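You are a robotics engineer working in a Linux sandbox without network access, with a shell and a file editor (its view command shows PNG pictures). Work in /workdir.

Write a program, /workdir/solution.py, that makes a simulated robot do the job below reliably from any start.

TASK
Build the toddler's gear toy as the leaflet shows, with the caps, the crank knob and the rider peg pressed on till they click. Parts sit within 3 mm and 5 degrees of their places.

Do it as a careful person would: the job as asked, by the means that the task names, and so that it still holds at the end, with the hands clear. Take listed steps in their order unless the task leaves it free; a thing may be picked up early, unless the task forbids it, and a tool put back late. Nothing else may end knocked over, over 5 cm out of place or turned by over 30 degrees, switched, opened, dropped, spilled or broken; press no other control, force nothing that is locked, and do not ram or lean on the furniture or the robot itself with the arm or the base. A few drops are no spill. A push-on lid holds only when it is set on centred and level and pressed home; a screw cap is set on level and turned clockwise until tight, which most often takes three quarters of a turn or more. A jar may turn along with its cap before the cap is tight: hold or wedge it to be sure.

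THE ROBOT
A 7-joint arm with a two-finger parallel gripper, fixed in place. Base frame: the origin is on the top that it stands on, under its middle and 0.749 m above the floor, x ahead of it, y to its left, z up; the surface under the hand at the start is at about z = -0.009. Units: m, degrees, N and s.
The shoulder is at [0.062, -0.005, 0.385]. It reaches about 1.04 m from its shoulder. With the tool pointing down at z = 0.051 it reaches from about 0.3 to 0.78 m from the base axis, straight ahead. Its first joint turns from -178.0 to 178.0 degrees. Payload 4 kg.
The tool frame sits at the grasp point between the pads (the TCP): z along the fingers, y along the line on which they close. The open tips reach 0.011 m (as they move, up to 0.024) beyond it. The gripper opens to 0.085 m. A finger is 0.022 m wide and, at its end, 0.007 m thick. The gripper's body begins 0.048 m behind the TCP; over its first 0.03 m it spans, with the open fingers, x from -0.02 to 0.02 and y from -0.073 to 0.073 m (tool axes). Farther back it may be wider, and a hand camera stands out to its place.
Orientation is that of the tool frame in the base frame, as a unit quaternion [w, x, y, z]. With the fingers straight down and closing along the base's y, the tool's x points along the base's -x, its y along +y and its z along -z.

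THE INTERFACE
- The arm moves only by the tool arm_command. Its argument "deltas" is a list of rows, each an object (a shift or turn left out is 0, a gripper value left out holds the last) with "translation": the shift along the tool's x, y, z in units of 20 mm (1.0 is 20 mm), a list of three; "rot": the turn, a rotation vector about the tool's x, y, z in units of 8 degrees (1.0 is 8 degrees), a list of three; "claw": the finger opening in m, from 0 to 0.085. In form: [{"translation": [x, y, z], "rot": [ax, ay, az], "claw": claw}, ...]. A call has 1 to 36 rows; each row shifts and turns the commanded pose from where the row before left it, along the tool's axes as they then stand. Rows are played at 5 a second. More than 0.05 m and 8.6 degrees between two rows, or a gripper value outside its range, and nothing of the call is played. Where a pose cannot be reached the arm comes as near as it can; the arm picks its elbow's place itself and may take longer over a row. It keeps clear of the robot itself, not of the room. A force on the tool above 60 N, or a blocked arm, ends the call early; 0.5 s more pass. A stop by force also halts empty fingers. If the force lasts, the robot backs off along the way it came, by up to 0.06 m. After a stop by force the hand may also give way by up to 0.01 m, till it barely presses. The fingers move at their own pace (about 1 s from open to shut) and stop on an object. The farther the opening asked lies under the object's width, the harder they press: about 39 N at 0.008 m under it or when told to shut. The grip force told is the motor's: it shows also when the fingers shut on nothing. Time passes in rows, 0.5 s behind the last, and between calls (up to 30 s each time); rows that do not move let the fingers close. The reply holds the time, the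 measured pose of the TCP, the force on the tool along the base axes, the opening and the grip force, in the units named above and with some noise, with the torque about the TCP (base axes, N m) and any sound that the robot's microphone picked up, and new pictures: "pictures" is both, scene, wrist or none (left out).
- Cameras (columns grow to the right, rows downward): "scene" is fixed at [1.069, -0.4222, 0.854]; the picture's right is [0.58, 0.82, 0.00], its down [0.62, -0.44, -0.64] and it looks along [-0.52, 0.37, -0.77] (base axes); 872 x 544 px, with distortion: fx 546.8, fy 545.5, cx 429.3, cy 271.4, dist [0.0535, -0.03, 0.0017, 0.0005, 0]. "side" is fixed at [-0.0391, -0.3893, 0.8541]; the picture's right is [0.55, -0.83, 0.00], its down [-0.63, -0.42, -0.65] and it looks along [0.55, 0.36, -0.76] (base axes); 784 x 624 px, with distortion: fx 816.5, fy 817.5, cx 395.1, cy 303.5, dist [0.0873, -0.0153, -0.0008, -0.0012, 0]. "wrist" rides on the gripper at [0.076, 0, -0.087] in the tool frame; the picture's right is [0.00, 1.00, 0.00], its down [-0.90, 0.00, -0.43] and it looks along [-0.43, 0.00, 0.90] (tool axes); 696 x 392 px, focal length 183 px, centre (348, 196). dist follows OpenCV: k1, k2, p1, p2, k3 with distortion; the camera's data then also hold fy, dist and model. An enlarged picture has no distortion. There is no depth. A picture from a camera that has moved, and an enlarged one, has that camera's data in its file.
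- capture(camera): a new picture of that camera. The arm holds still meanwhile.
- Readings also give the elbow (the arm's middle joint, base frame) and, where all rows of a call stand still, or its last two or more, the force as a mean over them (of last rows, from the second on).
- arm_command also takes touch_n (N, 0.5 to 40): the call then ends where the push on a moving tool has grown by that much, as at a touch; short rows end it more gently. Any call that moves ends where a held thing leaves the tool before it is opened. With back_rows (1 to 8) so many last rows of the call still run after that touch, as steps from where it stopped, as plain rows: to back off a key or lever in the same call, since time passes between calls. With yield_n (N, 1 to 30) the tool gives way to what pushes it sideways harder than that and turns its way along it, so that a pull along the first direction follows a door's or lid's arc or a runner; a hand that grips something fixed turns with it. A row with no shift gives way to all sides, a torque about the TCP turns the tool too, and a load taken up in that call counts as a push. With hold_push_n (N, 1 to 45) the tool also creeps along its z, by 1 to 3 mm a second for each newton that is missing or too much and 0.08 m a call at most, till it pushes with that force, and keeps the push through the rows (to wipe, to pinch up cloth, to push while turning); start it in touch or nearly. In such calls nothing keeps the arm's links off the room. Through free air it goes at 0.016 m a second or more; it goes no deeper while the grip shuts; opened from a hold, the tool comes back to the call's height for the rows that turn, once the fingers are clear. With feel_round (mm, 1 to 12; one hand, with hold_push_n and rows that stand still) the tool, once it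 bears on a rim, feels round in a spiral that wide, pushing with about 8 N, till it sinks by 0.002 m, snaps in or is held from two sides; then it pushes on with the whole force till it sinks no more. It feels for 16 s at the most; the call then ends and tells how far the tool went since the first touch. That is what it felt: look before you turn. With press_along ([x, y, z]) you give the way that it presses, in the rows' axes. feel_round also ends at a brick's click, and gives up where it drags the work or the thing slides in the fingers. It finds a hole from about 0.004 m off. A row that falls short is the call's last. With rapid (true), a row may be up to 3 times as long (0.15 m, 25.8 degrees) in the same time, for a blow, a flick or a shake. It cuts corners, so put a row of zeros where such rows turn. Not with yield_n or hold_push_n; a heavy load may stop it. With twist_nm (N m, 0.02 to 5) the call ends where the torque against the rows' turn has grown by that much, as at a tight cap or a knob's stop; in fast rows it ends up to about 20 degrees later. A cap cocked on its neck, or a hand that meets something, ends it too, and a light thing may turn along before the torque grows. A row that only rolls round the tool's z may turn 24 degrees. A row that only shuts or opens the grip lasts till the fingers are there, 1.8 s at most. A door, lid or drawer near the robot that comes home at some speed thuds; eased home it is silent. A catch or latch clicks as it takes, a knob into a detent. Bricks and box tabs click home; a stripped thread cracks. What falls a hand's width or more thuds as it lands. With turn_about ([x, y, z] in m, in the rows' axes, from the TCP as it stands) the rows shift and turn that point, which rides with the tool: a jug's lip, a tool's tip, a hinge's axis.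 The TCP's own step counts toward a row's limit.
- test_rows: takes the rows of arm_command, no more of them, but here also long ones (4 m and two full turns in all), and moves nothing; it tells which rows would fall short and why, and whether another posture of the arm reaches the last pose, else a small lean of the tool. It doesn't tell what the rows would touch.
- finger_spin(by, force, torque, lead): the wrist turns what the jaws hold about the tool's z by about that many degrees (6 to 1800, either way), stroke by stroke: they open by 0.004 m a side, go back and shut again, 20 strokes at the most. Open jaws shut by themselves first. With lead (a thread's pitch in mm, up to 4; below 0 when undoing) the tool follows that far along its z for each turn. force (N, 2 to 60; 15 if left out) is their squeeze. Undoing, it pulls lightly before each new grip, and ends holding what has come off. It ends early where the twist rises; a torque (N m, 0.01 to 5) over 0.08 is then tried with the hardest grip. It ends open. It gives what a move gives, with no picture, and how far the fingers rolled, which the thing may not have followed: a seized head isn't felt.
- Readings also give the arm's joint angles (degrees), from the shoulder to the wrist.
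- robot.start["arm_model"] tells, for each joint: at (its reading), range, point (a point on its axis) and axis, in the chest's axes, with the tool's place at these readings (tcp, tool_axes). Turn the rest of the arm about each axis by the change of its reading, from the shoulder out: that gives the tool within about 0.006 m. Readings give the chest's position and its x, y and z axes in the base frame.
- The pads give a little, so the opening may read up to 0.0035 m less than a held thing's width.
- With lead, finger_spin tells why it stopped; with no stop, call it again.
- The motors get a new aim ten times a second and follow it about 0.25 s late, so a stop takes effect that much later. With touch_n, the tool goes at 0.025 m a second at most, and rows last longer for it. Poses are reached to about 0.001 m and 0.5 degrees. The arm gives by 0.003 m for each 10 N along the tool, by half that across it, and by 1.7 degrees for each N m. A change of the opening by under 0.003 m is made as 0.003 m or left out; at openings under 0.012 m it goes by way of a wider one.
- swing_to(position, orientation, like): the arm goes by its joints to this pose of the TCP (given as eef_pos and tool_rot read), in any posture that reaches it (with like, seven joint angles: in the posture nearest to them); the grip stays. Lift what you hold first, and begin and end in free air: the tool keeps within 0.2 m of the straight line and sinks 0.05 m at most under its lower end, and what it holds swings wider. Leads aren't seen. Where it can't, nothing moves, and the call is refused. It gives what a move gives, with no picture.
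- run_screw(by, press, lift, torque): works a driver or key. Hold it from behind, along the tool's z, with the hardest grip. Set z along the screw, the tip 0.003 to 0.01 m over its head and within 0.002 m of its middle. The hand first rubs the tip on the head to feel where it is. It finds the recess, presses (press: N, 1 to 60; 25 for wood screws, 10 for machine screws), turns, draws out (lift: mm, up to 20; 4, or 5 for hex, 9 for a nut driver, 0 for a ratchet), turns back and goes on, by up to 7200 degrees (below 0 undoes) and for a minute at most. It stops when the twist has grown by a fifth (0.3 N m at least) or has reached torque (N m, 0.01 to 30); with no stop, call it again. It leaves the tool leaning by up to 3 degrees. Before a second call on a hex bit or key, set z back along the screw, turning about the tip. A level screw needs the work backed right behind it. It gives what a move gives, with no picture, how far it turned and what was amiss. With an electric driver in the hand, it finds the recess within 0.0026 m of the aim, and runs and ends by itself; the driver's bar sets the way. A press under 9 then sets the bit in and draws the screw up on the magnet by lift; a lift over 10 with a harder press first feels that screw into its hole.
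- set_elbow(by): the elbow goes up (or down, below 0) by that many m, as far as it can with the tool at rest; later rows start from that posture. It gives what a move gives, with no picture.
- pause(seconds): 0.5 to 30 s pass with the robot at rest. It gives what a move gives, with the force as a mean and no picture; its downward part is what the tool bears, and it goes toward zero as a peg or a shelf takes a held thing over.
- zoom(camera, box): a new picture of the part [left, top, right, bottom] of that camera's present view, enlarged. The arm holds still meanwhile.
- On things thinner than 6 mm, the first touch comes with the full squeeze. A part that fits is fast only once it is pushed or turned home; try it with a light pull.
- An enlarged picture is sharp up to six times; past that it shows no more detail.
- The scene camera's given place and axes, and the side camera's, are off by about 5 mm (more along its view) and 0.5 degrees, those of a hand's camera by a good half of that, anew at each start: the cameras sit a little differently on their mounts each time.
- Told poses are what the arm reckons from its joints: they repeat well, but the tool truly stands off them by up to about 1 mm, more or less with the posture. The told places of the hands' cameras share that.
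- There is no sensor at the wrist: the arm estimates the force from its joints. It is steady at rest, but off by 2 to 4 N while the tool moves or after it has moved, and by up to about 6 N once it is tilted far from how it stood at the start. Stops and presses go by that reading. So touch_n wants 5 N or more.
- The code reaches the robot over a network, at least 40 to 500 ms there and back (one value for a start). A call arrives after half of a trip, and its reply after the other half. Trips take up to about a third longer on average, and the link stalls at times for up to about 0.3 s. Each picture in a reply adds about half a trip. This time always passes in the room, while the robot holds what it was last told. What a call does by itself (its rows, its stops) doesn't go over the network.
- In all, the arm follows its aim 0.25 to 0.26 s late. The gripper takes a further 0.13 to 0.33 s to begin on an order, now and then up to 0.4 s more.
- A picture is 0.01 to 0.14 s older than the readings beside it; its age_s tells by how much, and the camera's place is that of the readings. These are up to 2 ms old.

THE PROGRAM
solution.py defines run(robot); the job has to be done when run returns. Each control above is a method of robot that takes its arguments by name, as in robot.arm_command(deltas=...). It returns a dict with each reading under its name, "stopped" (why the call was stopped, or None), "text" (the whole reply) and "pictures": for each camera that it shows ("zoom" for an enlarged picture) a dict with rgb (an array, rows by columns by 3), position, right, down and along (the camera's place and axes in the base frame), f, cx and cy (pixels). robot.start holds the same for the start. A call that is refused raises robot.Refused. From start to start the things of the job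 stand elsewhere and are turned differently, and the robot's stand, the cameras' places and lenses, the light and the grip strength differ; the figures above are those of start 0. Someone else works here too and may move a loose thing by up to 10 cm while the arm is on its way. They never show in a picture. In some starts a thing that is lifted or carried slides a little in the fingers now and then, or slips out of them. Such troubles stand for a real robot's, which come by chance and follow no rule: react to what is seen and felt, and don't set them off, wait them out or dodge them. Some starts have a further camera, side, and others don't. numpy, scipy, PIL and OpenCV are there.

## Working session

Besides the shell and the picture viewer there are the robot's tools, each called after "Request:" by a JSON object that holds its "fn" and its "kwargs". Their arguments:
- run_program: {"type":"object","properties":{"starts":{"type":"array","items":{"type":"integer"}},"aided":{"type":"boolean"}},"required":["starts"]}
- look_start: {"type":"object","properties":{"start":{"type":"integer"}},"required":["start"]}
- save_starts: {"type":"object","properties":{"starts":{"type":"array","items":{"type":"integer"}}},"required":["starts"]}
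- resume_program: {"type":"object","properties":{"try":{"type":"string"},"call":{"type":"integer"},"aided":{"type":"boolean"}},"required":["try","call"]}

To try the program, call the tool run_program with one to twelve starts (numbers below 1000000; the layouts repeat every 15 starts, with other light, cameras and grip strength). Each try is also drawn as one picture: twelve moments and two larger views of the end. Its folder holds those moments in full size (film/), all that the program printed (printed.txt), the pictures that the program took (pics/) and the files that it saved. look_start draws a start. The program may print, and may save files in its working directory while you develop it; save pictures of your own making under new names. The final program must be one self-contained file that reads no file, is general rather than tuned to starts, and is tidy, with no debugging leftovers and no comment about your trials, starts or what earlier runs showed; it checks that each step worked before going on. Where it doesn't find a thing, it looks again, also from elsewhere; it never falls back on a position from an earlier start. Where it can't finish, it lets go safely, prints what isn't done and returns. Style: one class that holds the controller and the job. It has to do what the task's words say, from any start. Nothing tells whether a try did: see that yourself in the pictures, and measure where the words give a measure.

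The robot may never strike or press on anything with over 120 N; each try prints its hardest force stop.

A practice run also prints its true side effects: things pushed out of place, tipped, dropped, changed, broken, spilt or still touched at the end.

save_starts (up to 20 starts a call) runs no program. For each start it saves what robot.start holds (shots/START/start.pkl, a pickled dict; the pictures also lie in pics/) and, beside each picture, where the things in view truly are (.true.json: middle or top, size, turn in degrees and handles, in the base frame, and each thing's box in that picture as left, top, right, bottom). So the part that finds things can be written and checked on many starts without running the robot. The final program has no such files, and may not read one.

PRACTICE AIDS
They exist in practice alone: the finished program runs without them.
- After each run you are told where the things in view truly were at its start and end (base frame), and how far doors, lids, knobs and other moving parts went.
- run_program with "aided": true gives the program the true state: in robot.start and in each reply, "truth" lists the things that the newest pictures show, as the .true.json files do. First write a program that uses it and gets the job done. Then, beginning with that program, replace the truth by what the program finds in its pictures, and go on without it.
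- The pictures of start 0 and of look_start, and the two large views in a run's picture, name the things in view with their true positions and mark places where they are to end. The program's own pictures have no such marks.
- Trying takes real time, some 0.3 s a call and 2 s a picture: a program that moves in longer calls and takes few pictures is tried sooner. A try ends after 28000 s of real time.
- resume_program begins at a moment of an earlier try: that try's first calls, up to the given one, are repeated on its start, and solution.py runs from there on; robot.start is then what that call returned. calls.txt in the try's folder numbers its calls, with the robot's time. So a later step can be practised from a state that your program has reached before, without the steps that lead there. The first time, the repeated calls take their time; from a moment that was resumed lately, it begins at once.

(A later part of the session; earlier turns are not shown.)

```bash
cd /workdir; dev/sh 018_start19 214 300 170
```

```text
[215 387] <module>/run/__init__ [428.5 -106.9 154.3] sl 10 F [-3.39 -0.91 -0.31] o 0.0 
[217 387] notice ['scene', 'side'] 0.8s cap 575,71 0.95; cap 684,51 0.94; cap 650,-228 0.94; cap 709,-53 0.94; cap 360,-182 0.92; cap 404,255 0.90; knob 309,-94 0.72; kno
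[217 387] ===== orange orange
[220 393] notice ['wrist'] 0.1s cap 361,-173 0.91; cap 582,68 0.80; cap 684,51 0.94; cap 650,-228 0.94; cap 709,-53 0.94; cap 404,255 0.90; knob 309,-94 0.72; knob -78,34
[221 393] o001 MEASURED True orange [433.91 -201.45 17.68] yaw -4.1 lean 180.0 0.22@0 0.95@180
[221 393] choose orange [433.91 -201.45 17.68] yaw -4.1 lean 180.0 tool [417.85 -241.01 17.09] yaw 67.9 lean 120.0 cost 2.9 stage lean 60 0.2s
[222 396] pick/grip [385.7 -168.2 108.] sl 10 F [-1.27 0.08 0.8] o 51.2 
[226 405] o002 pick/measure_again orange sup 0.91 [433.73 -200.78 15.64] yaw -4.1 lean 179.9 d [-0.19 0.67 -2.05] [-0.08 -0. 0.03] WIDE
[226 405] o003 pick/measure_again orange sup 0.80 [433.73 -201.36 16.51] yaw -4.2 lean 179.9 d [-0. -0.58 0.88] [-0.01 0.02 -0.08] 
[227 409] pick/glide [417.7 -240. 15.6] sl 60 F [0.35 -1.47 2.41] o 51.2 
[228 409] o004 pick/measure_again orange sup 0.83 [433.85 -201. 16.41] yaw -4.1 lean 179.9 d [0.13 0.36 -0.1] [0.01 0.01 0.11] 
[228 409] o005 pick/measure_again orange sup 0.78 [433.72 -201.02 16.36] yaw -4.1 lean 179.9 d [-0.13 -0.02 -0.05] [-0.01 0.01 -0.03] 
[229 412] pick/grip [417.7 -240.3 16.] sl 60 F [0.32 -1.56 2.47] o 43.2 
[230 414] pick/glide [418.1 -240.5 66.1] sl 60 F [1.49 -2.74 2.08] o 29.6 TOUCH 8: the held thing left the tool; the commande 
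[230 414] !!!!! the orange gear slipped out of the fingers
[231 416] persist/recover/glide [417.7 -239.9 106.3] sl 60 F [-0.05 -1.84 1.21] o 0.0 
[233 416] notice ['scene', 'side'] 0.6s cap 709,-54 0.94; cap 573,71 0.94; cap 650,-228 0.93; cap 359,-182 0.92; cap 396,264 0.92; cap 683,51 0.89; cap 609,-69 0.60; knob
[238 429] notice ['wrist'] 0.1s cap 368,-186 0.90; cap 567,70 0.82; cap 709,-54 0.94; cap 650,-228 0.93; cap 396,264 0.92; cap 683,51 0.89; knob 313,-92 0.82; knob 971,21
[238 429] ===== orange orange
[241 432] notice ['wrist'] 0.1s cap 363,-173 0.78; cap 567,70 0.82; cap 709,-54 0.94; cap 650,-228 0.93; cap 396,264 0.92; cap 683,51 0.89; knob 313,-92 0.82; knob 971,21
[242 432] o006 MEASURED True orange [419.96 -213.92 17.68] yaw -7.9 lean 180.0 0.29@0 0.96@180
[242 432] choose orange [419.96 -213.92 17.68] yaw -7.9 lean 180.0 tool [401.28 -252.32 17.08] yaw 64.1 lean 120.0 cost 3.0 stage lean 60 0.2s
[243 435] pick/grip [374. -188. 107.6] sl 10 F [-1.44 0.14 0.06] o 51.2 
[248 446] o007 pick/measure_again orange sup 0.89 [419.57 -213.13 15.15] yaw -7.9 lean 179.8 d [-0.39 0.79 -2.52] [0.14 0.2 0.05] WIDE
[248 446] o008 pick/measure_again orange sup 0.77 [419.64 -213.72 15.94] yaw -8.0 lean 179.8 d [0.07 -0.59 0.79] [-0.01 -0. -0.1] 
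[249 450] pick/glide [400.8 -252.2 16.4] sl 60 F [2.22 -1.77 3.72] o 51.2 
[250 450] o009 pick/measure_again orange sup 0.82 [419.72 -213.33 16.07] yaw -7.8 lean 179.8 d [0.08 0.39 0.13] [0.02 -0.01 0.15] 
[250 450] o010 pick/measure_again orange sup 0.76 [419.42 -213.62 16.46] yaw -7.8 lean 179.8 d [-0.3 -0.29 0.39] [-0.03 -0. 0.] 
[251 453] pick/grip [400.8 -252.4 16.5] sl 60 F [2.23 -1.77 3.96] o 43.2 
[252 455] pick/glide [400.8 -252.6 66.] sl 60 F [0.6 -3.13 2.32] o 43.2 
[252 455] HALVED 3 [-59. 75. 1. 68. 142. -89. 67.]
[253 460] HALVED 3 [-53. 77. 0. 56. 149. -99. 154.]
[256 467] o011 hover_over/measure_held orange sup 0.79 [440. -222.15 69.04] yaw 171.1 lean 59.9 d [-0.02 -0.11 -0.19] [-0.11 0.37 0.29] 
[257 470] set_down/glide [439.8 -243.7 72.6] sl 60 F [0.02 -3.35 2.16] o 43.2 
[258 472] set_down/glide [439.2 -243.8 59.6] sl 60 F [-1.32 -3.5 1.53] o 43.2 
[259 474] set_down/release/grip [439.2 -243.9 59.6] sl 60 F [-1.35 -3.45 1.87] o 51.6 
[260 476] set_down/release/glide [439.2 -244.3 105.9] sl 60 F [-1.76 -3.74 2.67] o 51.6 
[265 488] notice ['wrist'] 0.1s cap 364,-180 0.92; cap 569,74 0.82; cap 709,-54 0.94; cap 650,-228 0.93; cap 396,264 0.92; cap 683,51 0.89; knob 313,-95 0.63; knob 971,21
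[266 488] o012 MEASURED True orange [439.75 -234.98 -7.24] yaw 18.3 lean 0.0 0.92@0 0.23@180
[266 488] choose orange [439.75 -234.98 -7.24] yaw 18.3 lean 0.0 tool [439.75 -234.99 31.19] yaw -49.2 lean 180.0 cost 0.5 direct 0.6s
[267 491] pick/grip [393.9 -184.5 130.8] sl 10 F [-1.48 -0.89 1.02] o 42.3 
[270 494] o013 pick/measure_again orange sup 0.86 [440.13 -234.72 -7.43] yaw 18.1 lean 0.0 d [0.38 0.26 -0.19] [-0.03 -0.03 -0.13] 
[270 494] o014 pick/measure_again orange sup 0.81 [439.9 -234.8 -7.72] yaw 18.3 lean 0.1 d [-0.23 -0.08 -0.29] [-0.02 -0.02 0.11] 
[271 498] pick/glide [439.9 -234.8 30.7] sl 0 F [-2.68 -0.05 -0.28] o 42.3 
[272 498] o015 pick/measure_again orange sup 0.89 [440.15 -234.41 -7.78] yaw 18.2 lean 0.1 d [0.25 0.39 -0.06] [-0.02 -0.02 -0.06] 
[272 498] o016 pick/measure_again orange sup 0.92 [439.96 -234.39 -8.16] yaw 18.2 lean 0.1 d [-0.18 0.03 -0.37] [-0.02 -0.03 0.03] 
[273 500] pick/grip [440. -234.8 30.8] sl 0 F [-2.8 -0.04 -0.17] o 26.0 
[274 502] pick/glide [439.9 -235. 80.7] sl 0 F [-2.33 -0.29 -1.54] o 26.0 
[277 505] o017 measure_board board sup 0.87 [485.38 -34.59 14.25] yaw -35.0 lean 0.1 d [-0.3 0.07 -0.03] [-0. 0. 0.11] 
[280 508] o018 hover_over/measure_held orange sup 0.70 [531.26 -106.99 60.75] yaw 61.6 lean 1.7 d [-0.99 0.45 0.71] [-0.03 1.65 9.84] WIDE
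[281 510] slide_on/glide [531.7 -109.3 93.8] sl 2 F [-0.84 -0.68 -0.57] o 26.0 
[282 512] slide_on/glide [531.7 -108.3 90.1] sl 1 F [-1.96 0.83 -0.26] o 26.0 
[283 516] slide_on/glide [532.5 -108.3 52.6] sl 2 F [-5.47 1.3 3.39] o 26.0 
[284 517] slide_on [532.5 -108.3 52.6] sl 2 F [-5.43 1.29 3.4] o 26.0 
[285 518] slide_on/press/bear_down [532.4 -108.3 52.6] sl 2 F [-4.34 1.14 1.55] o 26.0 
[286 520] release/grip [531.7 -108.5 52.7] sl 2 F [-2.3 0.61 0.64] o 34.0 
[287 522] release/glide [532.1 -108.2 99.4] sl 2 F [-2.71 -0.45 -0.92] o 34.0 
[288 522] o019 measure_board board sup 0.86 [485.77 -33.78 14.32] yaw -35.2 lean 0.1 d [0.39 0.81 0.07] [-0. 0. -0.18] 
[289 522] o020 check_seated/is_seated orange sup 0.82 [532.41 -107.36 13.9] yaw 51.6 lean 0.3 d [-0.05 -0. -0.44] [-0.03 -0.08 -0.63] 
[289 522] colour orange 0.89
```

View /workdir/runs/018_start19/film.png

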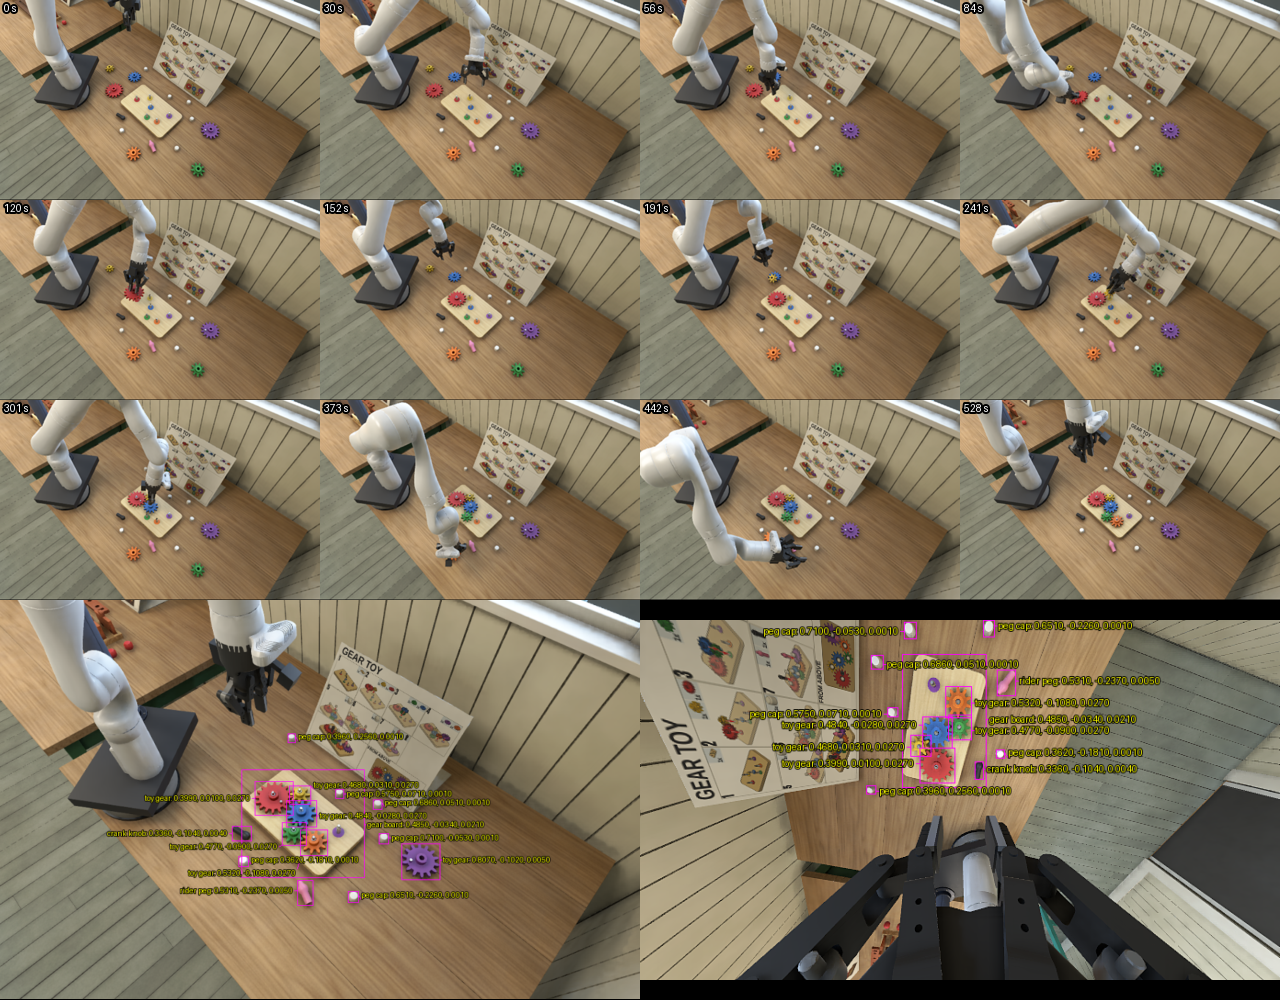

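Request:
{"fn": "resume_program", "kwargs": {"try": "017_start21", "call": 164}}

```text
start 21: the program ran to its end; ended at 383 s after 60 calls; force stops 0; side effects: none; picture: runs/019_start21/film.png
truly, at the start (base frame, m): gear board middle [0.368, -0.159, 0.024], turned -57.0 degrees; toy gear middle [0.281, 0.087, 0.008], turned -151.0 degrees; toy gear middle [0.181, 0.042, 0.008], turned 109.0 degrees; toy gear middle [0.411, 0.171, 0.008], turned -33.0 degrees; toy gear middle [0.635, -0.437, 0.008], turned 113.0 degrees; toy gear middle [0.534, -0.332, 0.008], turned 114.0 degrees; toy gear middle [0.683, -0.278, 0.008], turned 130.0 degrees; peg cap middle [0.626, -0.211, 0.004], turned -71.0 degrees; peg cap middle [0.257, 0.215, 0.004], turned -93.0 degrees; peg cap middle [0.549, -0.064, 0.004], turned -174.0 degrees; peg cap middle [0.416, -0.001, 0.004], turned 103.0 degrees; peg cap middle [0.545, 0.039, 0.004], turned 143.0 degrees; peg cap middle [0.499, -0.432, 0.004], turned 178.0 degrees; crank knob middle [0.51, -0.013, 0.007], turned -31.0 degrees; rider peg middle [0.593, -0.143, 0.007], turned -179.0 degrees; leaflet middle [0.699, 0.066, 0.128], turned -53.0 degrees
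truly, at the end (base frame, m): gear board middle [0.368, -0.159, 0.024], turned -57.0 degrees; toy gear middle [0.304, -0.085, 0.03], turned -57.0 degrees; toy gear middle [0.377, -0.091, 0.03], turned 78.0 degrees; toy gear middle [0.371, -0.152, 0.03], turned -49.0 degrees; toy gear middle [0.338, -0.208, 0.03], turned -133.0 degrees; toy gear middle [0.384, -0.244, 0.03], turned -153.0 degrees; toy gear middle [0.683, -0.278, 0.008], turned 130.0 degrees; peg cap middle [0.626, -0.211, 0.004], turned -71.0 degrees; peg cap middle [0.257, 0.215, 0.004], turned -93.0 degrees; peg cap middle [0.549, -0.064, 0.004], turned -174.0 degrees; peg cap middle [0.416, -0.001, 0.004], turned 103.0 degrees; peg cap middle [0.545, 0.039, 0.004], turned 143.0 degrees; peg cap middle [0.499, -0.432, 0.004], turned 178.0 degrees; crank knob middle [0.51, -0.013, 0.007], turned -31.0 degrees; rider peg middle [0.593, -0.143, 0.007], turned -179.0 degrees
017_start21 164 273.8
END 5 of 14, t 383.1 calls 224
```

Request:
{"fn": "resume_program", "kwargs": {"try": "017_start18", "call": 261}}

```text
start 18: the program ran to its end; ended at 498 s after 63 calls; force stops 0; side effects: none; picture: runs/020_start18/film.png
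truly, at the start (base frame, m): gear board middle [0.454, 0.293, 0.026], turned 10.0 degrees; toy gear middle [0.177, 0.24, 0.011], turned -87.0 degrees; toy gear middle [0.037, 0.257, 0.011], turned 134.0 degrees; toy gear middle [0.13, 0.455, 0.011], turned -62.0 degrees; toy gear middle [0.862, 0.214, 0.011], turned 8.0 degrees; toy gear middle [0.872, 0.449, 0.011], turned 68.0 degrees; toy gear middle [0.68, 0.474, 0.011], turned -163.0 degrees; peg cap middle [0.481, 0.459, 0.007], turned 39.0 degrees; peg cap middle [0.423, 0.124, 0.007], turned 13.0 degrees; peg cap middle [0.719, 0.233, 0.007], turned -91.0 degrees; peg cap middle [0.302, 0.443, 0.007], turned 82.0 degrees; peg cap middle [0.751, 0.185, 0.007], turned -110.0 degrees; peg cap middle [0.539, 0.484, 0.007], turned -168.0 degrees; crank knob middle [0.212, 0.331, 0.009], turned 0.0 degrees; rider peg middle [0.673, 0.209, 0.01], turned 86.0 degrees; leaflet middle [0.406, 0.632, 0.131], turned 10.0 degrees
truly, at the end (base frame, m): gear board middle [0.454, 0.293, 0.026], turned 10.0 degrees; toy gear middle [0.36, 0.264, 0.033], turned 10.0 degrees; toy gear middle [0.395, 0.328, 0.033], turned 143.0 degrees; toy gear middle [0.448, 0.298, 0.033], turned -71.0 degrees; toy gear middle [0.487, 0.246, 0.033], turned 173.0 degrees; toy gear middle [0.539, 0.273, 0.033], turned 131.0 degrees; toy gear middle [0.55, 0.346, 0.033], turned -95.0 degrees; peg cap middle [0.481, 0.459, 0.007], turned 39.0 degrees; peg cap middle [0.519, 0.14, 0.007], turned 43.0 degrees; peg cap middle [0.719, 0.233, 0.007], turned -91.0 degrees; peg cap middle [0.302, 0.443, 0.007], turned 82.0 degrees; peg cap middle [0.751, 0.185, 0.007], turned -110.0 degrees; peg cap middle [0.361, 0.264, 0.054], turned 180.0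 degrees; crank knob middle [0.212, 0.331, 0.009], turned 0.0 degrees; rider peg middle [0.673, 0.209, 0.01], turned 86.0 degrees
017_start18 261 414.4
285 Trouble: the cap met something over its seat.
293 Trouble: the cap met something over its seat.
END 7 of 14, t 498.4 calls 324
```

Request:
{"fn": "resume_program", "kwargs": {"try": "017_start24", "call": 324}}

```text
start 24: the program ran to its end; ended at 577 s after 48 calls; force stops 0; side effects: none; picture: runs/021_start24/film.png
truly, at the start (base frame, m): gear board middle [0.403, 0.0, 0.022], turned -35.0 degrees; toy gear middle [0.187, 0.121, 0.006], turned -124.0 degrees; toy gear middle [0.128, 0.231, 0.006], turned 66.0 degrees; toy gear middle [0.285, 0.229, 0.006], turned 167.0 degrees; toy gear middle [0.531, -0.393, 0.006], turned 82.0 degrees; toy gear middle [0.594, -0.119, 0.006], turned 148.0 degrees; toy gear middle [0.799, -0.081, 0.006], turned -48.0 degrees; peg cap middle [0.546, 0.073, 0.003], turned 75.0 degrees; peg cap middle [0.302, 0.329, 0.003], turned 179.0 degrees; peg cap middle [0.333, -0.109, 0.003], turned 90.0 degrees; peg cap middle [0.404, 0.275, 0.003], turned -13.0 degrees; peg cap middle [0.745, -0.193, 0.003], turned -113.0 degrees; peg cap middle [0.446, -0.23, 0.003], turned -22.0 degrees; crank knob middle [0.215, 0.373, 0.005], turned 148.0 degrees; rider peg middle [0.609, 0.064, 0.006], turned 37.0 degrees
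truly, at the end (base frame, m): gear board middle [0.404, 0.0, 0.022], turned -35.0 degrees; toy gear middle [0.318, 0.045, 0.028], turned -35.0 degrees; toy gear middle [0.387, 0.066, 0.028], turned 52.0 degrees; toy gear middle [0.403, 0.007, 0.028], turned 124.0 degrees; toy gear middle [0.394, -0.057, 0.028], turned -152.0 degrees; toy gear middle [0.45, -0.074, 0.028], turned 158.0 degrees; toy gear middle [0.508, -0.03, 0.028], turned -139.0 degrees; peg cap middle [0.546, 0.073, 0.003], turned 75.0 degrees; peg cap middle [0.302, 0.329, 0.003], turned 179.0 degrees; peg cap middle [0.317, 0.045, 0.05], turned 115.0 degrees; peg cap middle [0.387, 0.066, 0.05], turned -64.0 degrees; peg cap middle [0.745, -0.193, 0.003], turned -113.0 degrees; peg cap middle [0.458, -0.165, 0.003], turned -120.0 degrees; crank knob middle [0.215, 0.373, 0.005], turned 148.0 degrees; rider peg middle [0.609, 0.064, 0.006], turned 37.0 degrees
017_start24 324 513.1
END 8 of 14, t 576.5 calls 372
```

Request:
{"fn": "resume_program", "kwargs": {"try": "017_start28", "call": 617}}

```text
start 28: the program ran to its end; ended at 1767 s after 433 calls; force stops 0; side effects: none; picture: runs/022_start28/film.png
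truly, at the start (base frame, m): gear board middle [0.462, -0.134, 0.022], turned -55.0 degrees; toy gear middle [0.395, 0.173, 0.006], turned 26.0 degrees; toy gear middle [0.178, 0.026, 0.006], turned 73.0 degrees; toy gear middle [0.306, 0.274, 0.006], turned -54.0 degrees; toy gear middle [0.591, -0.442, 0.006], turned -120.0 degrees; toy gear middle [0.751, -0.398, 0.006], turned 35.0 degrees; toy gear middle [0.74, -0.245, 0.006], turned -132.0 degrees; peg cap middle [0.561, 0.046, 0.002], turned 3.0 degrees; peg cap middle [0.594, 0.004, 0.002], turned -7.0 degrees; peg cap middle [0.661, -0.146, 0.002], turned 132.0 degrees; peg cap middle [0.607, -0.081, 0.002], turned 131.0 degrees; peg cap middle [0.284, -0.187, 0.002], turned 56.0 degrees; peg cap middle [0.639, -0.31, 0.002], turned 157.0 degrees; crank knob middle [0.291, 0.009, 0.004], turned -143.0 degrees; rider peg middle [0.655, -0.499, 0.005], turned 42.0 degrees; leaflet middle [0.735, 0.104, 0.126], turned -52.0 degrees
truly, at the end (base frame, m): gear board middle [0.463, -0.134, 0.022], turned -55.0 degrees; toy gear middle [0.396, -0.063, 0.028], turned -53.0 degrees; toy gear middle [0.47, -0.066, 0.028], turned 79.0 degrees; toy gear middle [0.464, -0.128, 0.028], turned -164.0 degrees; toy gear middle [0.436, -0.184, 0.028], turned -13.0 degrees; toy gear middle [0.482, -0.219, 0.028], turned 32.0 degrees; toy gear middle [0.551, -0.198, 0.028], turned -161.0 degrees; peg cap middle [0.396, -0.063, 0.05], turned -6.0 degrees; peg cap middle [0.464, -0.127, 0.05], turned -31.0 degrees; peg cap middle [0.52, 0.079, 0.004], turned -30.0 degrees; peg cap middle [0.469, -0.066, 0.05], turned 137.0 degrees; peg cap middle [0.481, -0.219, 0.05], turned 77.0 degrees; peg cap middle [0.435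, -0.184, 0.05], turned 96.0 degrees; crank knob middle [0.291, 0.009, 0.004], turned -143.0 degrees; rider peg middle [0.655, -0.499, 0.005], turned 42.0 degrees
017_start28 617 999.9
710 Trouble: the cap can't be gripped so that it goes on.
792 Trouble: the cap can't be gripped so that it goes on.
870 Trouble: the cap sits oddly in the fingers.
873 Trouble: the cap can't be put there as it is held.
962 Trouble: the cap can't be gripped so that it goes on.
1048 Trouble: the cap can't be gripped so that it goes on.
END 11 of 14, t 1767.2 calls 1050
```

```bash
cd /workdir; dev/sh 020_start18 261 324 170; echo; dev/sh 022_start28 617 800 170 | grep -E "MEASURED|choose|measure_held|!!!|release/grip|pick/grip.* o 2"
```

```text
[262 416] <module>/run/__init__ [358.6 260.8 170.9] sl 10 F [0.95 0.28 -1.52] o 0.0 
[264 416] notice ['scene', 'side'] 0.4s cap 425,123 0.96; cap 483,460 0.95; cap 303,443 0.93; cap 724,237 0.88; cap 755,189 0.87; cap 380,250 0.87; cap 326,274 0.81; knob
[267 419] o001 recover/is_seated cap sup 0.34 [361.08 261.86 50.34] yaw 12.5 lean 1.6 d [-0.78 -2.71 4.82] [0.35 -1.53 2.95] WIDE
[267 419] ===== cap red
[271 426] notice ['wrist'] 0.1s cap 424,124 0.97; cap 349,293 0.80; cap 483,460 0.95; cap 303,443 0.93; cap 724,237 0.88; cap 755,189 0.87; knob 239,331 0.86; rider 670,2
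[272 426] o002 MEASURED True cap [424.5 124.24 -2.24] yaw -0.4 lean 0.0 1.00@0 0.26@180 0.33@90 0.40@90
[272 426] choose cap [424.5 124.24 -2.24] yaw -0.4 lean 0.0 tool [424.5 124.24 24.4] yaw 20.3 lean 180.0 cost 0.4 direct 1.7s
[273 429] pick/grip [373.5 109.1 108.8] sl 10 F [0.9 1.34 -0.81] o 36.8 
[276 432] o003 pick/measure_again cap sup 0.96 [424.84 124.06 -2.21] yaw -0.4 lean 0.0 d [0.34 -0.18 0.02] [-0. -0. -0.] 
[276 432] o004 pick/measure_again cap sup 0.87 [424.61 124.03 -2.64] yaw -0.4 lean 0.0 d [-0.23 -0.03 -0.43] [-0.02 -0.01 -0.01] 
[277 436] pick/glide [423.8 123.9 23.7] sl 0 F [0.27 0.02 0.19] o 36.8 
[278 436] o005 pick/measure_again cap sup 0.94 [424.54 124.1 -2.39] yaw -0.4 lean 0.0 d [-0.07 0.07 0.25] [-0. -0.01 -0.] 
[278 436] o006 pick/measure_again cap sup 0.93 [424.83 124.15 -2.04] yaw -0.4 lean 0.0 d [0.29 0.05 0.35] [-0. -0. 0.] 
[279 438] pick/grip [424. 124. 23.9] sl 0 F [0.17 0.09 0.47] o 22.8 
[280 440] pick/glide [424.2 124.5 73.7] sl 0 F [0.7 1.02 -2.07] o 22.8 
[283 443] o007 hover_over/measure_held cap sup 0.94 [361.55 264.38 91.79] yaw 24.4 lean 0.2 d [-0.05 -0.13 -0.07] [0.1 0. 0.] 
[284 443] o008 measure_board board sup 0.68 [454.69 293.48 19.65] yaw 9.7 lean 0.0 d [-0.39 0.02 0.07] [-0. -0. 0.12] WIDE
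[285 446] slide_on/glide [362.2 265.5 93.8] sl 0 F [-0.2 0.5 -2.] o 22.8 TOUCH 8:  
[285 446] !!!!! the cap met something over its seat
[286 448] persist/recover/glide [362.1 266. 134.1] sl 0 F [0.53 -0.32 -1.82] o 22.8 
[288 448] notice ['scene', 'side'] 0.4s cap 303,443 0.94; cap 483,459 0.93; cap 724,237 0.88; cap 755,189 0.87; cap 382,268 0.82; cap 341,284 0.79; cap 603,256 0.50; knob
[288 448] ===== cap red
[291 451] o009 hover_over/measure_held cap sup 0.96 [361.19 264.57 91.28] yaw 24.5 lean 0.2 d [-0.42 0.05 -0.01] [-0.09 0.06 -0.] 
[292 451] o010 measure_board board sup 0.68 [454.76 293.58 19.7] yaw 9.7 lean 0.0 d [0.06 0.1 0.05] [-0. -0. -0.02] WIDE
[293 454] slide_on/glide [361.3 264.5 90.] sl 0 F [-0.77 -1.38 5.] o 22.8 TOUCH 8:  
[293 454] !!!!! the cap met something over its seat
[294 456] persist/recover/glide [361.2 264.1 129.5] sl 0 F [0.48 1. -2.65] o 22.8 
[296 456] notice ['scene', 'side'] 0.4s cap 483,460 0.95; cap 303,443 0.94; cap 709,233 0.88; cap 755,189 0.86; cap 341,284 0.82; cap 608,243 0.51; knob 239,331 0.86; rid
[299 460] o011 hover_over/measure_held cap sup 0.97 [519.96 140.01 43.81] yaw 29.8 lean 0.3 d [0.02 -0.28 0.12] [0.12 -0.13 -0.] 
[300 463] put_aside/set_down/glide [519.6 139.4 35.2] sl 0 F [1.63 0.41 -0.84] o 22.8 
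[301 465] put_aside/set_down/glide [520. 139.5 23.9] sl 1 F [-0.2 0.71 0.9] o 22.8 
[302 467] set_down/release/grip [520. 139.8 23.] sl 1 F [-0.11 0.76 -0.65] o 30.8 
[303 469] set_down/release/glide [519.8 139.3 69.2] sl 1 F [1.75 2.21 -0.14] o 30.8 
[306 472] o012 recover/is_seated cap sup 0.97 [361.88 264.27 46.86] yaw 9.7 lean 0.1 d [0.3 -0.25 1.22] [0.04 -0.06 -0.] 
[306 472] colour cap 0.94
[306 472] ===== cap red
[309 478] press_home/grip [361.8 263.6 116.9] sl 0 F [0.47 0.03 -0.38] o 0.0 
[310 480] press_home/glide [361.9 264.5 92.] sl 0 F [1.6 -1.35 -0.3] o 0.0 
[311 481] press_home/press/bear_down [361.5 265.2 89.6] sl 0 F [1.61 -0.7 -0.68] o 0.0 
[312 482] press_home/press/bear_down [361.7 265.3 88.6] sl 0 F [0.83 -0.61 0.14] o 0.0 
[313 484] press_home/press/bear_down [361.7 265.3 88.5] sl 0 F [0.17 -1.26 4.08] o 0.0 
[314 485] press_home/press/bear_down [361.7 265.3 88.4] sl 0 F [-0.67 -1.98 8.67] o 0.0 
[315 486] press_home/press/bear_down [361.5 265.4 88.3] sl 0 F [0.16 -2.81 12.72] o 0.0 
[316 487] press_home/press/bear_down [361.3 265.4 88.2] sl 0 F [0.37 -2.37 16.79] o 0.0 
[317 488] press_home/press/bear_down [361. 265. 87.3] sl 0 F [0.56 -2.62 19.32] o 0.0 ['heard: snap']
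[318 490] press_home/press/bear_down [361. 264.9 87.4] sl 1 F [3.52 0.85 5.17] o 0.0 
[319 491] press_home/press/bear_down [360.5 264.8 87.4] sl 0 F [2.76 -0.57 3.02] o 0.0 
[320 492] press_home/press/bear_down [360.1 264.6 87.5] sl 0 F [2.84 -0.29 1.72] o 0.0 
[321 494] press_home/glide [359.6 265.1 126.6] sl 0 F [0.82 0.14 -1.68] o 0.0 
[322 494] o013 check_seated/is_seated cap sup 0.95 [362.13 264.16 45.84] yaw 9.7 lean 0.1 d [0.55 -0.37 0.19] [0.08 -0.06 0.] 
[322 494] colour cap 0.96

[631 1021] o002 MEASURED True cap [442.69 -70.62 44.79] yaw -0.0 lean 174.8 tilted 0.53@180 0.09@0 0.25@90 0.21@90 0.78@180 0.79@180 0.55@0 0.42@69 0.38@73 0.76@172 0.79@
[631 1021] choose cap [442.69 -70.62 44.79] yaw -0.0 lean 174.8 tool [427.84 -76.17 57.61] yaw -168.7 lean 154.7 cost 4.1 stage lean 90 10.2s
[639 1049] pick/grip [426.6 -76. 55.2] sl 30 F [0.78 -0.83 1.67] o 21.2 
[646 1063] o007 hover_over/measure_held cap sup 0.61 [597.01 -31.95 50.66] yaw 36.1 lean 90.7 d [1.06 0.68 -0.18] [0.8 -0.04 -0.63] WIDE
[649 1070] set_down/release/grip [592.3 -22.1 24.6] sl 58 F [0.51 2.74 2.15] o 29.2 
[657 1084] o008 MEASURED True cap [592.46 -29.73 4.88] yaw 118.1 lean 90.0 0.93@90 0.68@90 0.19@180 0.19@0
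[657 1084] choose cap [592.46 -29.73 4.88] yaw 118.1 lean 90.0 tool [595.52 -35.47 20.12] yaw -61.9 lean 180.0 cost 0.4 stage lean 90 0.6s
[664 1099] pick/grip [595.3 -35.2 21.4] sl 0 F [3.31 0.63 1.02] o 22.0 
[668 1103] o013 hover_over/measure_held cap sup 0.98 [595.84 -12.29 50.58] yaw 114.9 lean 89.9 d [-0.05 -0.06 -0.04] [-0.01 -0.01 0.16] 
[671 1110] set_down/release/grip [598.9 -17.8 21.4] sl 0 F [1.86 0.7 0.67] o 29.9 
[676 1117] o014 MEASURED True cap [595.85 -12.46 4.88] yaw 119.9 lean 90.0 0.93@90 0.71@90 0.18@180 0.23@0
[676 1117] choose cap [595.85 -12.46 4.88] yaw 119.9 lean 90.0 tool [599.09 -18.1 20.12] yaw -60.1 lean 180.0 cost 0.4 stage lean 90 0.7s
[683 1130] pick/grip [599.1 -18. 20.1] sl 0 F [1.56 0.27 2.5] o 22.0 
[687 1135] o019 hover_over/measure_held cap sup 1.00 [595.62 -12.33 50.67] yaw 120.0 lean 89.9 d [0. 0.33 0.06] [-0.05 -0.03 0.05] 
[690 1141] set_down/release/grip [599.7 -18.3 20.5] sl 0 F [1.16 0.63 0.54] o 29.9 
[695 1148] o020 MEASURED True cap [596.18 -12.27 4.88] yaw 120.0 lean 90.0 0.94@90 0.72@90 0.14@180 0.22@0
[695 1148] choose cap [596.18 -12.27 4.88] yaw 120.0 lean 90.0 tool [599.43 -17.89 20.12] yaw -60.0 lean 180.0 cost 0.4 stage lean 90 0.7s
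[702 1163] pick/grip [599.4 -17.8 20.4] sl 0 F [1.47 -0.13 1.43] o 22.0 
[706 1167] o025 hover_over/measure_held cap sup 1.00 [595.39 -12.38 50.82] yaw 120.2 lean 89.9 d [-0.21 -0.1 0.05] [-0.08 -0.05 0.17] 
[709 1173] set_down/release/grip [598.9 -17.9 20.2] sl 0 F [1.75 0.29 0.93] o 29.9 
[710 1176] !!!!! the cap can't be gripped so that it goes on
[720 1189] o027 MEASURED True cap [595.53 -12.44 4.87] yaw 119.7 lean 90.0 0.96@90 0.71@90 0.15@180 0.24@0
[720 1189] choose cap [595.53 -12.44 4.87] yaw 119.7 lean 90.0 tool [598.75 -18.08 20.1] yaw -60.3 lean 180.0 cost 0.4 stage lean 90 0.5s
[727 1202] pick/grip [598. -18.5 21.6] sl 0 F [1.11 1.16 1.37] o 22.0 
[731 1206] o032 hover_over/measure_held cap sup 1.00 [595.2 -12.79 50.92] yaw 158.6 lean 89.9 d [-0.4 -0.37 0.01] [-0.14 -0.08 -0.11] 
[734 1213] set_down/release/grip [599.7 -17.8 20.8] sl 0 F [1.61 0.97 1.42] o 29.9 
[739 1220] o033 MEASURED True cap [595.79 -12.08 4.87] yaw 120.0 lean 90.0 0.97@90 0.72@90 0.15@180 0.24@0
[739 1220] choose cap [595.79 -12.08 4.87] yaw 120.0 lean 90.0 tool [599.03 -17.71 20.11] yaw -60.0 lean 180.0 cost 0.4 stage lean 90 0.6s
[746 1234] pick/grip [598.8 -18.1 19.8] sl 0 F [1.98 0.71 2.14] o 22.0 
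[750 1238] o038 hover_over/measure_held cap sup 0.98 [595.4 -12.18 51.22] yaw 120.1 lean 89.9 d [-0.26 -0.02 -0.04] [-0.05 -0.03 0.33] 
[753 1245] set_down/release/grip [599.6 -18. 20.] sl 0 F [1.11 0.69 2.13] o 29.9 
[758 1252] o039 MEASURED True cap [596.07 -12.28 4.89] yaw 119.7 lean 90.0 0.94@90 0.71@90 0.12@180 0.21@0
[758 1252] choose cap [596.07 -12.28 4.89] yaw 119.7 lean 90.0 tool [599.29 -17.92 20.12] yaw -60.3 lean 180.0 cost 0.4 stage lean 90 0.8s
[765 1266] pick/grip [599.2 -17.9 21.3] sl 0 F [2.7 0.81 -0.01] o 22.0 
[769 1271] o044 hover_over/measure_held cap sup 1.00 [595.59 -12.23 51.12] yaw 47.4 lean 90.0 d [0.13 -0.32 -0.11] [-0.08 -0.04 0.02] 
[772 1277] set_down/release/grip [599.1 -17.6 21.4] sl 0 F [0.89 1.48 2.56] o 29.9 
[777 1284] o045 MEASURED True cap [595.53 -12. 4.87] yaw 120.2 lean 90.0 0.94@90 0.78@90 0.15@180 0.23@0
[777 1284] choose cap [595.53 -12. 4.87] yaw 120.2 lean 90.0 tool [598.79 -17.62 20.1] yaw -59.9 lean 180.0 cost 0.4 stage lean 90 0.7s
[784 1298] pick/grip [598.4 -17.7 20.5] sl 0 F [2.42 1.28 2.72] o 22.0 
[788 1303] o050 hover_over/measure_held cap sup 1.00 [594.5 -12.2 50.92] yaw 120.1 lean 89.8 d [-0.65 -0.16 0.04] [-0.1 -0.06 -0.02] 
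[791 1309] set_down/release/grip [599.8 -17.9 19.6] sl 0 F [1.35 1.89 2.86] o 29.9 
[792 1311] !!!!! the cap can't be gripped so that it goes on
```

```bash
cd /workdir; grep -h -E "choose cap.*lean (9|8|1[0-9][0-9])[0-9.]* tool" runs/0{0,1}*/log.txt | cut -c1-170; dev/sh 017_start28 477 570 170 | grep -E "MEASURED|choose|measure_held|!!!|release/grip|pick/grip.* o 2"; grep -n "def grips" -A45 dev/bak/p4_job.py | cut -c1-150
```

```text
[443 676] choose cap [588.5  222.66  12.44] yaw 58.4 lean 90.0 tool [581.17 210.73  27.67] yaw 58.4 lean 180.0 cost 0.3 stage lean 90 0.4s
[465 710] choose cap [579.09 200.1   12.43] yaw 28.6 lean 90.0 tool [557.67 188.42  29.99] yaw -151.4 lean 150.0 cost 3.4 stage lean 0 0.4s
[484 777] choose cap [ 631.69 -314.5     9.89] yaw 100.4 lean 126.9 tool [ 614.6  -303.45   21.9 ] yaw -32.9 lean 143.1 cost 2.0 stage lean 90 0.5s
[506 815] choose cap [589.2    0.09   4.88] yaw 0.2 lean 90.0 tool [564.81  -0.    22.44] yaw -179.8 lean 150.0 cost 3.4 stage lean 0 0.4s
[484 777] choose cap [631.69 -314.5 9.89] yaw 100.4 lean 126.9 tool [614.6 -303.45 21.9] yaw -32.9 lean 143.1 cost 2.0 stage lean 90 0.5s
[493 796] pick/grip [614.4 -303.2 22.4] sl 37 F [1.08 2.38 1.57] o 22.0 
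[498 804] o187 hover_over/measure_held cap sup 0.54 [588.52 0.22 51.12] yaw 90.5 lean 90.0 d [0.27 0.12 -0.] [0. -0.08 0.2] WIDE
[501 810] set_down/release/grip [580. -0.1 26.6] sl 1 F [2.3 -0.44 1.21] o 29.9 
[506 815] choose cap [589.2 0.09 4.88] yaw 0.2 lean 90.0 tool [564.81 -0. 22.44] yaw -179.8 lean 150.0 cost 3.4 stage lean 0 0.4s
[513 832] pick/grip [564.9 0.1 21.7] sl 30 F [1.81 1.1 1.23] o 22.0 
[521 848] o195 hover_over/measure_held cap sup 0.94 [540.01 60.06 39.] yaw -59.9 lean 0.3 d [0.03 0.23 0.03] [0.13 -0.01 0.03] 
[524 854] set_down/release/grip [548.8 45.3 17.1] sl 60 F [1.83 -2.83 1.5] o 29.9 
[532 868] choose cap [540.04 60.62 -6.63] yaw -0.2 lean 0.0 tool [540.04 60.62 20.1] yaw 35.4 lean 180.0 cost 0.3 direct 1.8s
[539 881] pick/grip [540.1 60.7 20.4] sl 0 F [1.4 0.37 1.46] o 22.3 
[544 888] o203 hover_over/measure_held cap sup 0.97 [435.07 -183.81 86.57] yaw -39.4 lean 0.1 d [-0.01 -0.24 -0.08] [0.06 -0.03 -0.] 
[550 897] release/grip [435.4 -183.6 69.3] sl 0 F [2.31 0.44 2.33] o 30.2 
211:    def grips(self, part, skew=0.0):
212-        """The ways of gripping a loose part, cheapest first; skew turns the jaws off square."""
213-        name, (radius, low, high) = part.name, self.band(part.name)
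214-        opening = 2 * radius + 14 + 0.7 * abs(skew)
215-        level = np.degrees(np.arctan2(part.pose[2, 1], part.pose[2, 0]))
216-        yaws, tilts = self.grid(level * (name not in self.TEETH) + np.arange(0, 360, 11.25), np.arange(-180, 180, 7.5))
217-        corner = self.PAD_HALF * (abs(np.cos(np.radians(tilts))) + abs(np.sin(np.radians(tilts))))
218-        height = np.maximum((low + high) / 2, self.GEAR_FACE * (name in self.TEETH) + 3 + corner)
219-        aside = -np.sign(tilts) * np.maximum(corner + 3 - radius, 0) * (self.lean_of(part.pose) > 60)
220-        pads = part.pose @ self.turn(self.Z, yaws) @ self.shift(aside, 0, height) @ self.downward(0, tilts)
221-        pads[:, :3, :3] = self.turn(self.Z, skew)[:3, :3] @ pads[:, :3, :3]
222-        lowest = pads[:, 2, 3] - abs(pads[:, 2, :3]) @ (self.PAD_HALF, opening / 2 + 7, self.PAD_HALF)
223-        floor = self.table + self.BOARD_HEIGHT * self.on_board(part.pose[:3, 3])
224-        pads[:, 2, 3] += np.maximum(floor + 3 - lowest, 0)
225-        band = self.moved(inv(pads) @ part.pose, [(0, 0, z + 0.5) for z in range(low, high)])
226-        gripped = ((abs(band[..., 0]) < self.PAD_HALF) & (band[..., 2] < self.PAD_HALF)).sum(1)
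227-        slant, roll = 180 - self.lean_of(pads), np.degrees(np.arcsin(abs(pads[:, 2, 1]).clip(0, 1)))
228-        usable = (slant < 66) & (gripped >= 4) & (roll < 35)
229-        tools = pads[usable] @ self.shift(z=self.PAD_HALF - self.tip_reach(2 * radius))
230-        solids = self.obstacles(without=part)
231-        own = self.solids(name, part.pose, 0)
232-        joints, costs = self.stroke_costs(tools, self.PICK_HOVER, ((opening, solids + own), (2 * radius, solids + own[2:])))
233-        off_flats = abs(self.wrapped(yaws - 22.5, 45)) * (name in self.TEETH)
234-        costs += (slant / 25 + roll / 5 + np.maximum(8 - gripped, 0) / 4 + off_flats / 8)[usable]
235-        return [Record(tool=tools[k], joints=joints[k], cost=costs[k], opening=opening)
236-                for k in np.argsort(costs) if np.isfinite(costs[k])]
237-
238-    def stroke_costs(self, tools, hover, checks):
239-        """The upper postures and the costs of coming straight down to tool poses.
240-
241-        checks holds pairs of an opening and the solids that the hand has to miss with it.
242-        """
243-        below, above, costs = self.stroke_postures(tools, self.shift(z=hover) @ tools)
244-        for opening, solids in checks:
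245-            for share in (0, 0.35, 1):
246-                open_to = np.isfinite(costs)
247-                if open_to.any():
248-                    room, height = self.room_for((below + share * (above - below))[open_to],
249-                                                 self.shift(z=share * hover) @ tools[open_to], self.hand_balls(opening), solids)
250-                    costs[open_to] += np.where((room > 1) & (height > 1.5), np.clip(1 - room / 8, 0, 1) / 2, np.inf)
251-        return above, costs
252-
253-    def placing(self, name, in_hand, goals, without=None):
254-        """The cheapest of the goal poses for a part that sits in the hand in a given way, or None."""
255-        tools, width = goals @ inv(in_hand), 2 * self.band(name)[0]
256-        slant = 180 - self.lean_of(tools)
```

```bash
cd /workdir/runs; cat ../dev/mont.py; python3 ../dev/mont.py . 2 1 020_start18/o001.jpg 020_start18/o012.jpg 022_start28/o002.jpg 022_start28/o008.jpg
```

```text
#!/usr/bin/env python3
import sys,glob
from PIL import Image,ImageDraw
d=sys.argv[1]; cols=int(sys.argv[2]); sc=float(sys.argv[3]); ims=[]
for a in sys.argv[4:]:
    fs=[a] if a.endswith('.png') or a.endswith('.jpg') else sorted(glob.glob(f'{d}/pics/{int(a):03d}_*.png'))
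    for f in fs:
        im=Image.open(f).convert('RGB'); im=im.resize((int(im.width*sc),int(im.height*sc)),Image.LANCZOS); ImageDraw.Draw(im).text((3,3),a.split('/')[-1],fill=(0,255,255)); ims.append(im)
w=max(i.width for i in ims); h=max(i.height for i in ims)
o=Image.new('RGB',(w*cols,h*((len(ims)+cols-1)//cols)))
for k,i in enumerate(ims): o.paste(i,(w*(k%cols),h*(k//cols)))
o.save('/workdir/tmp/m.png')
```

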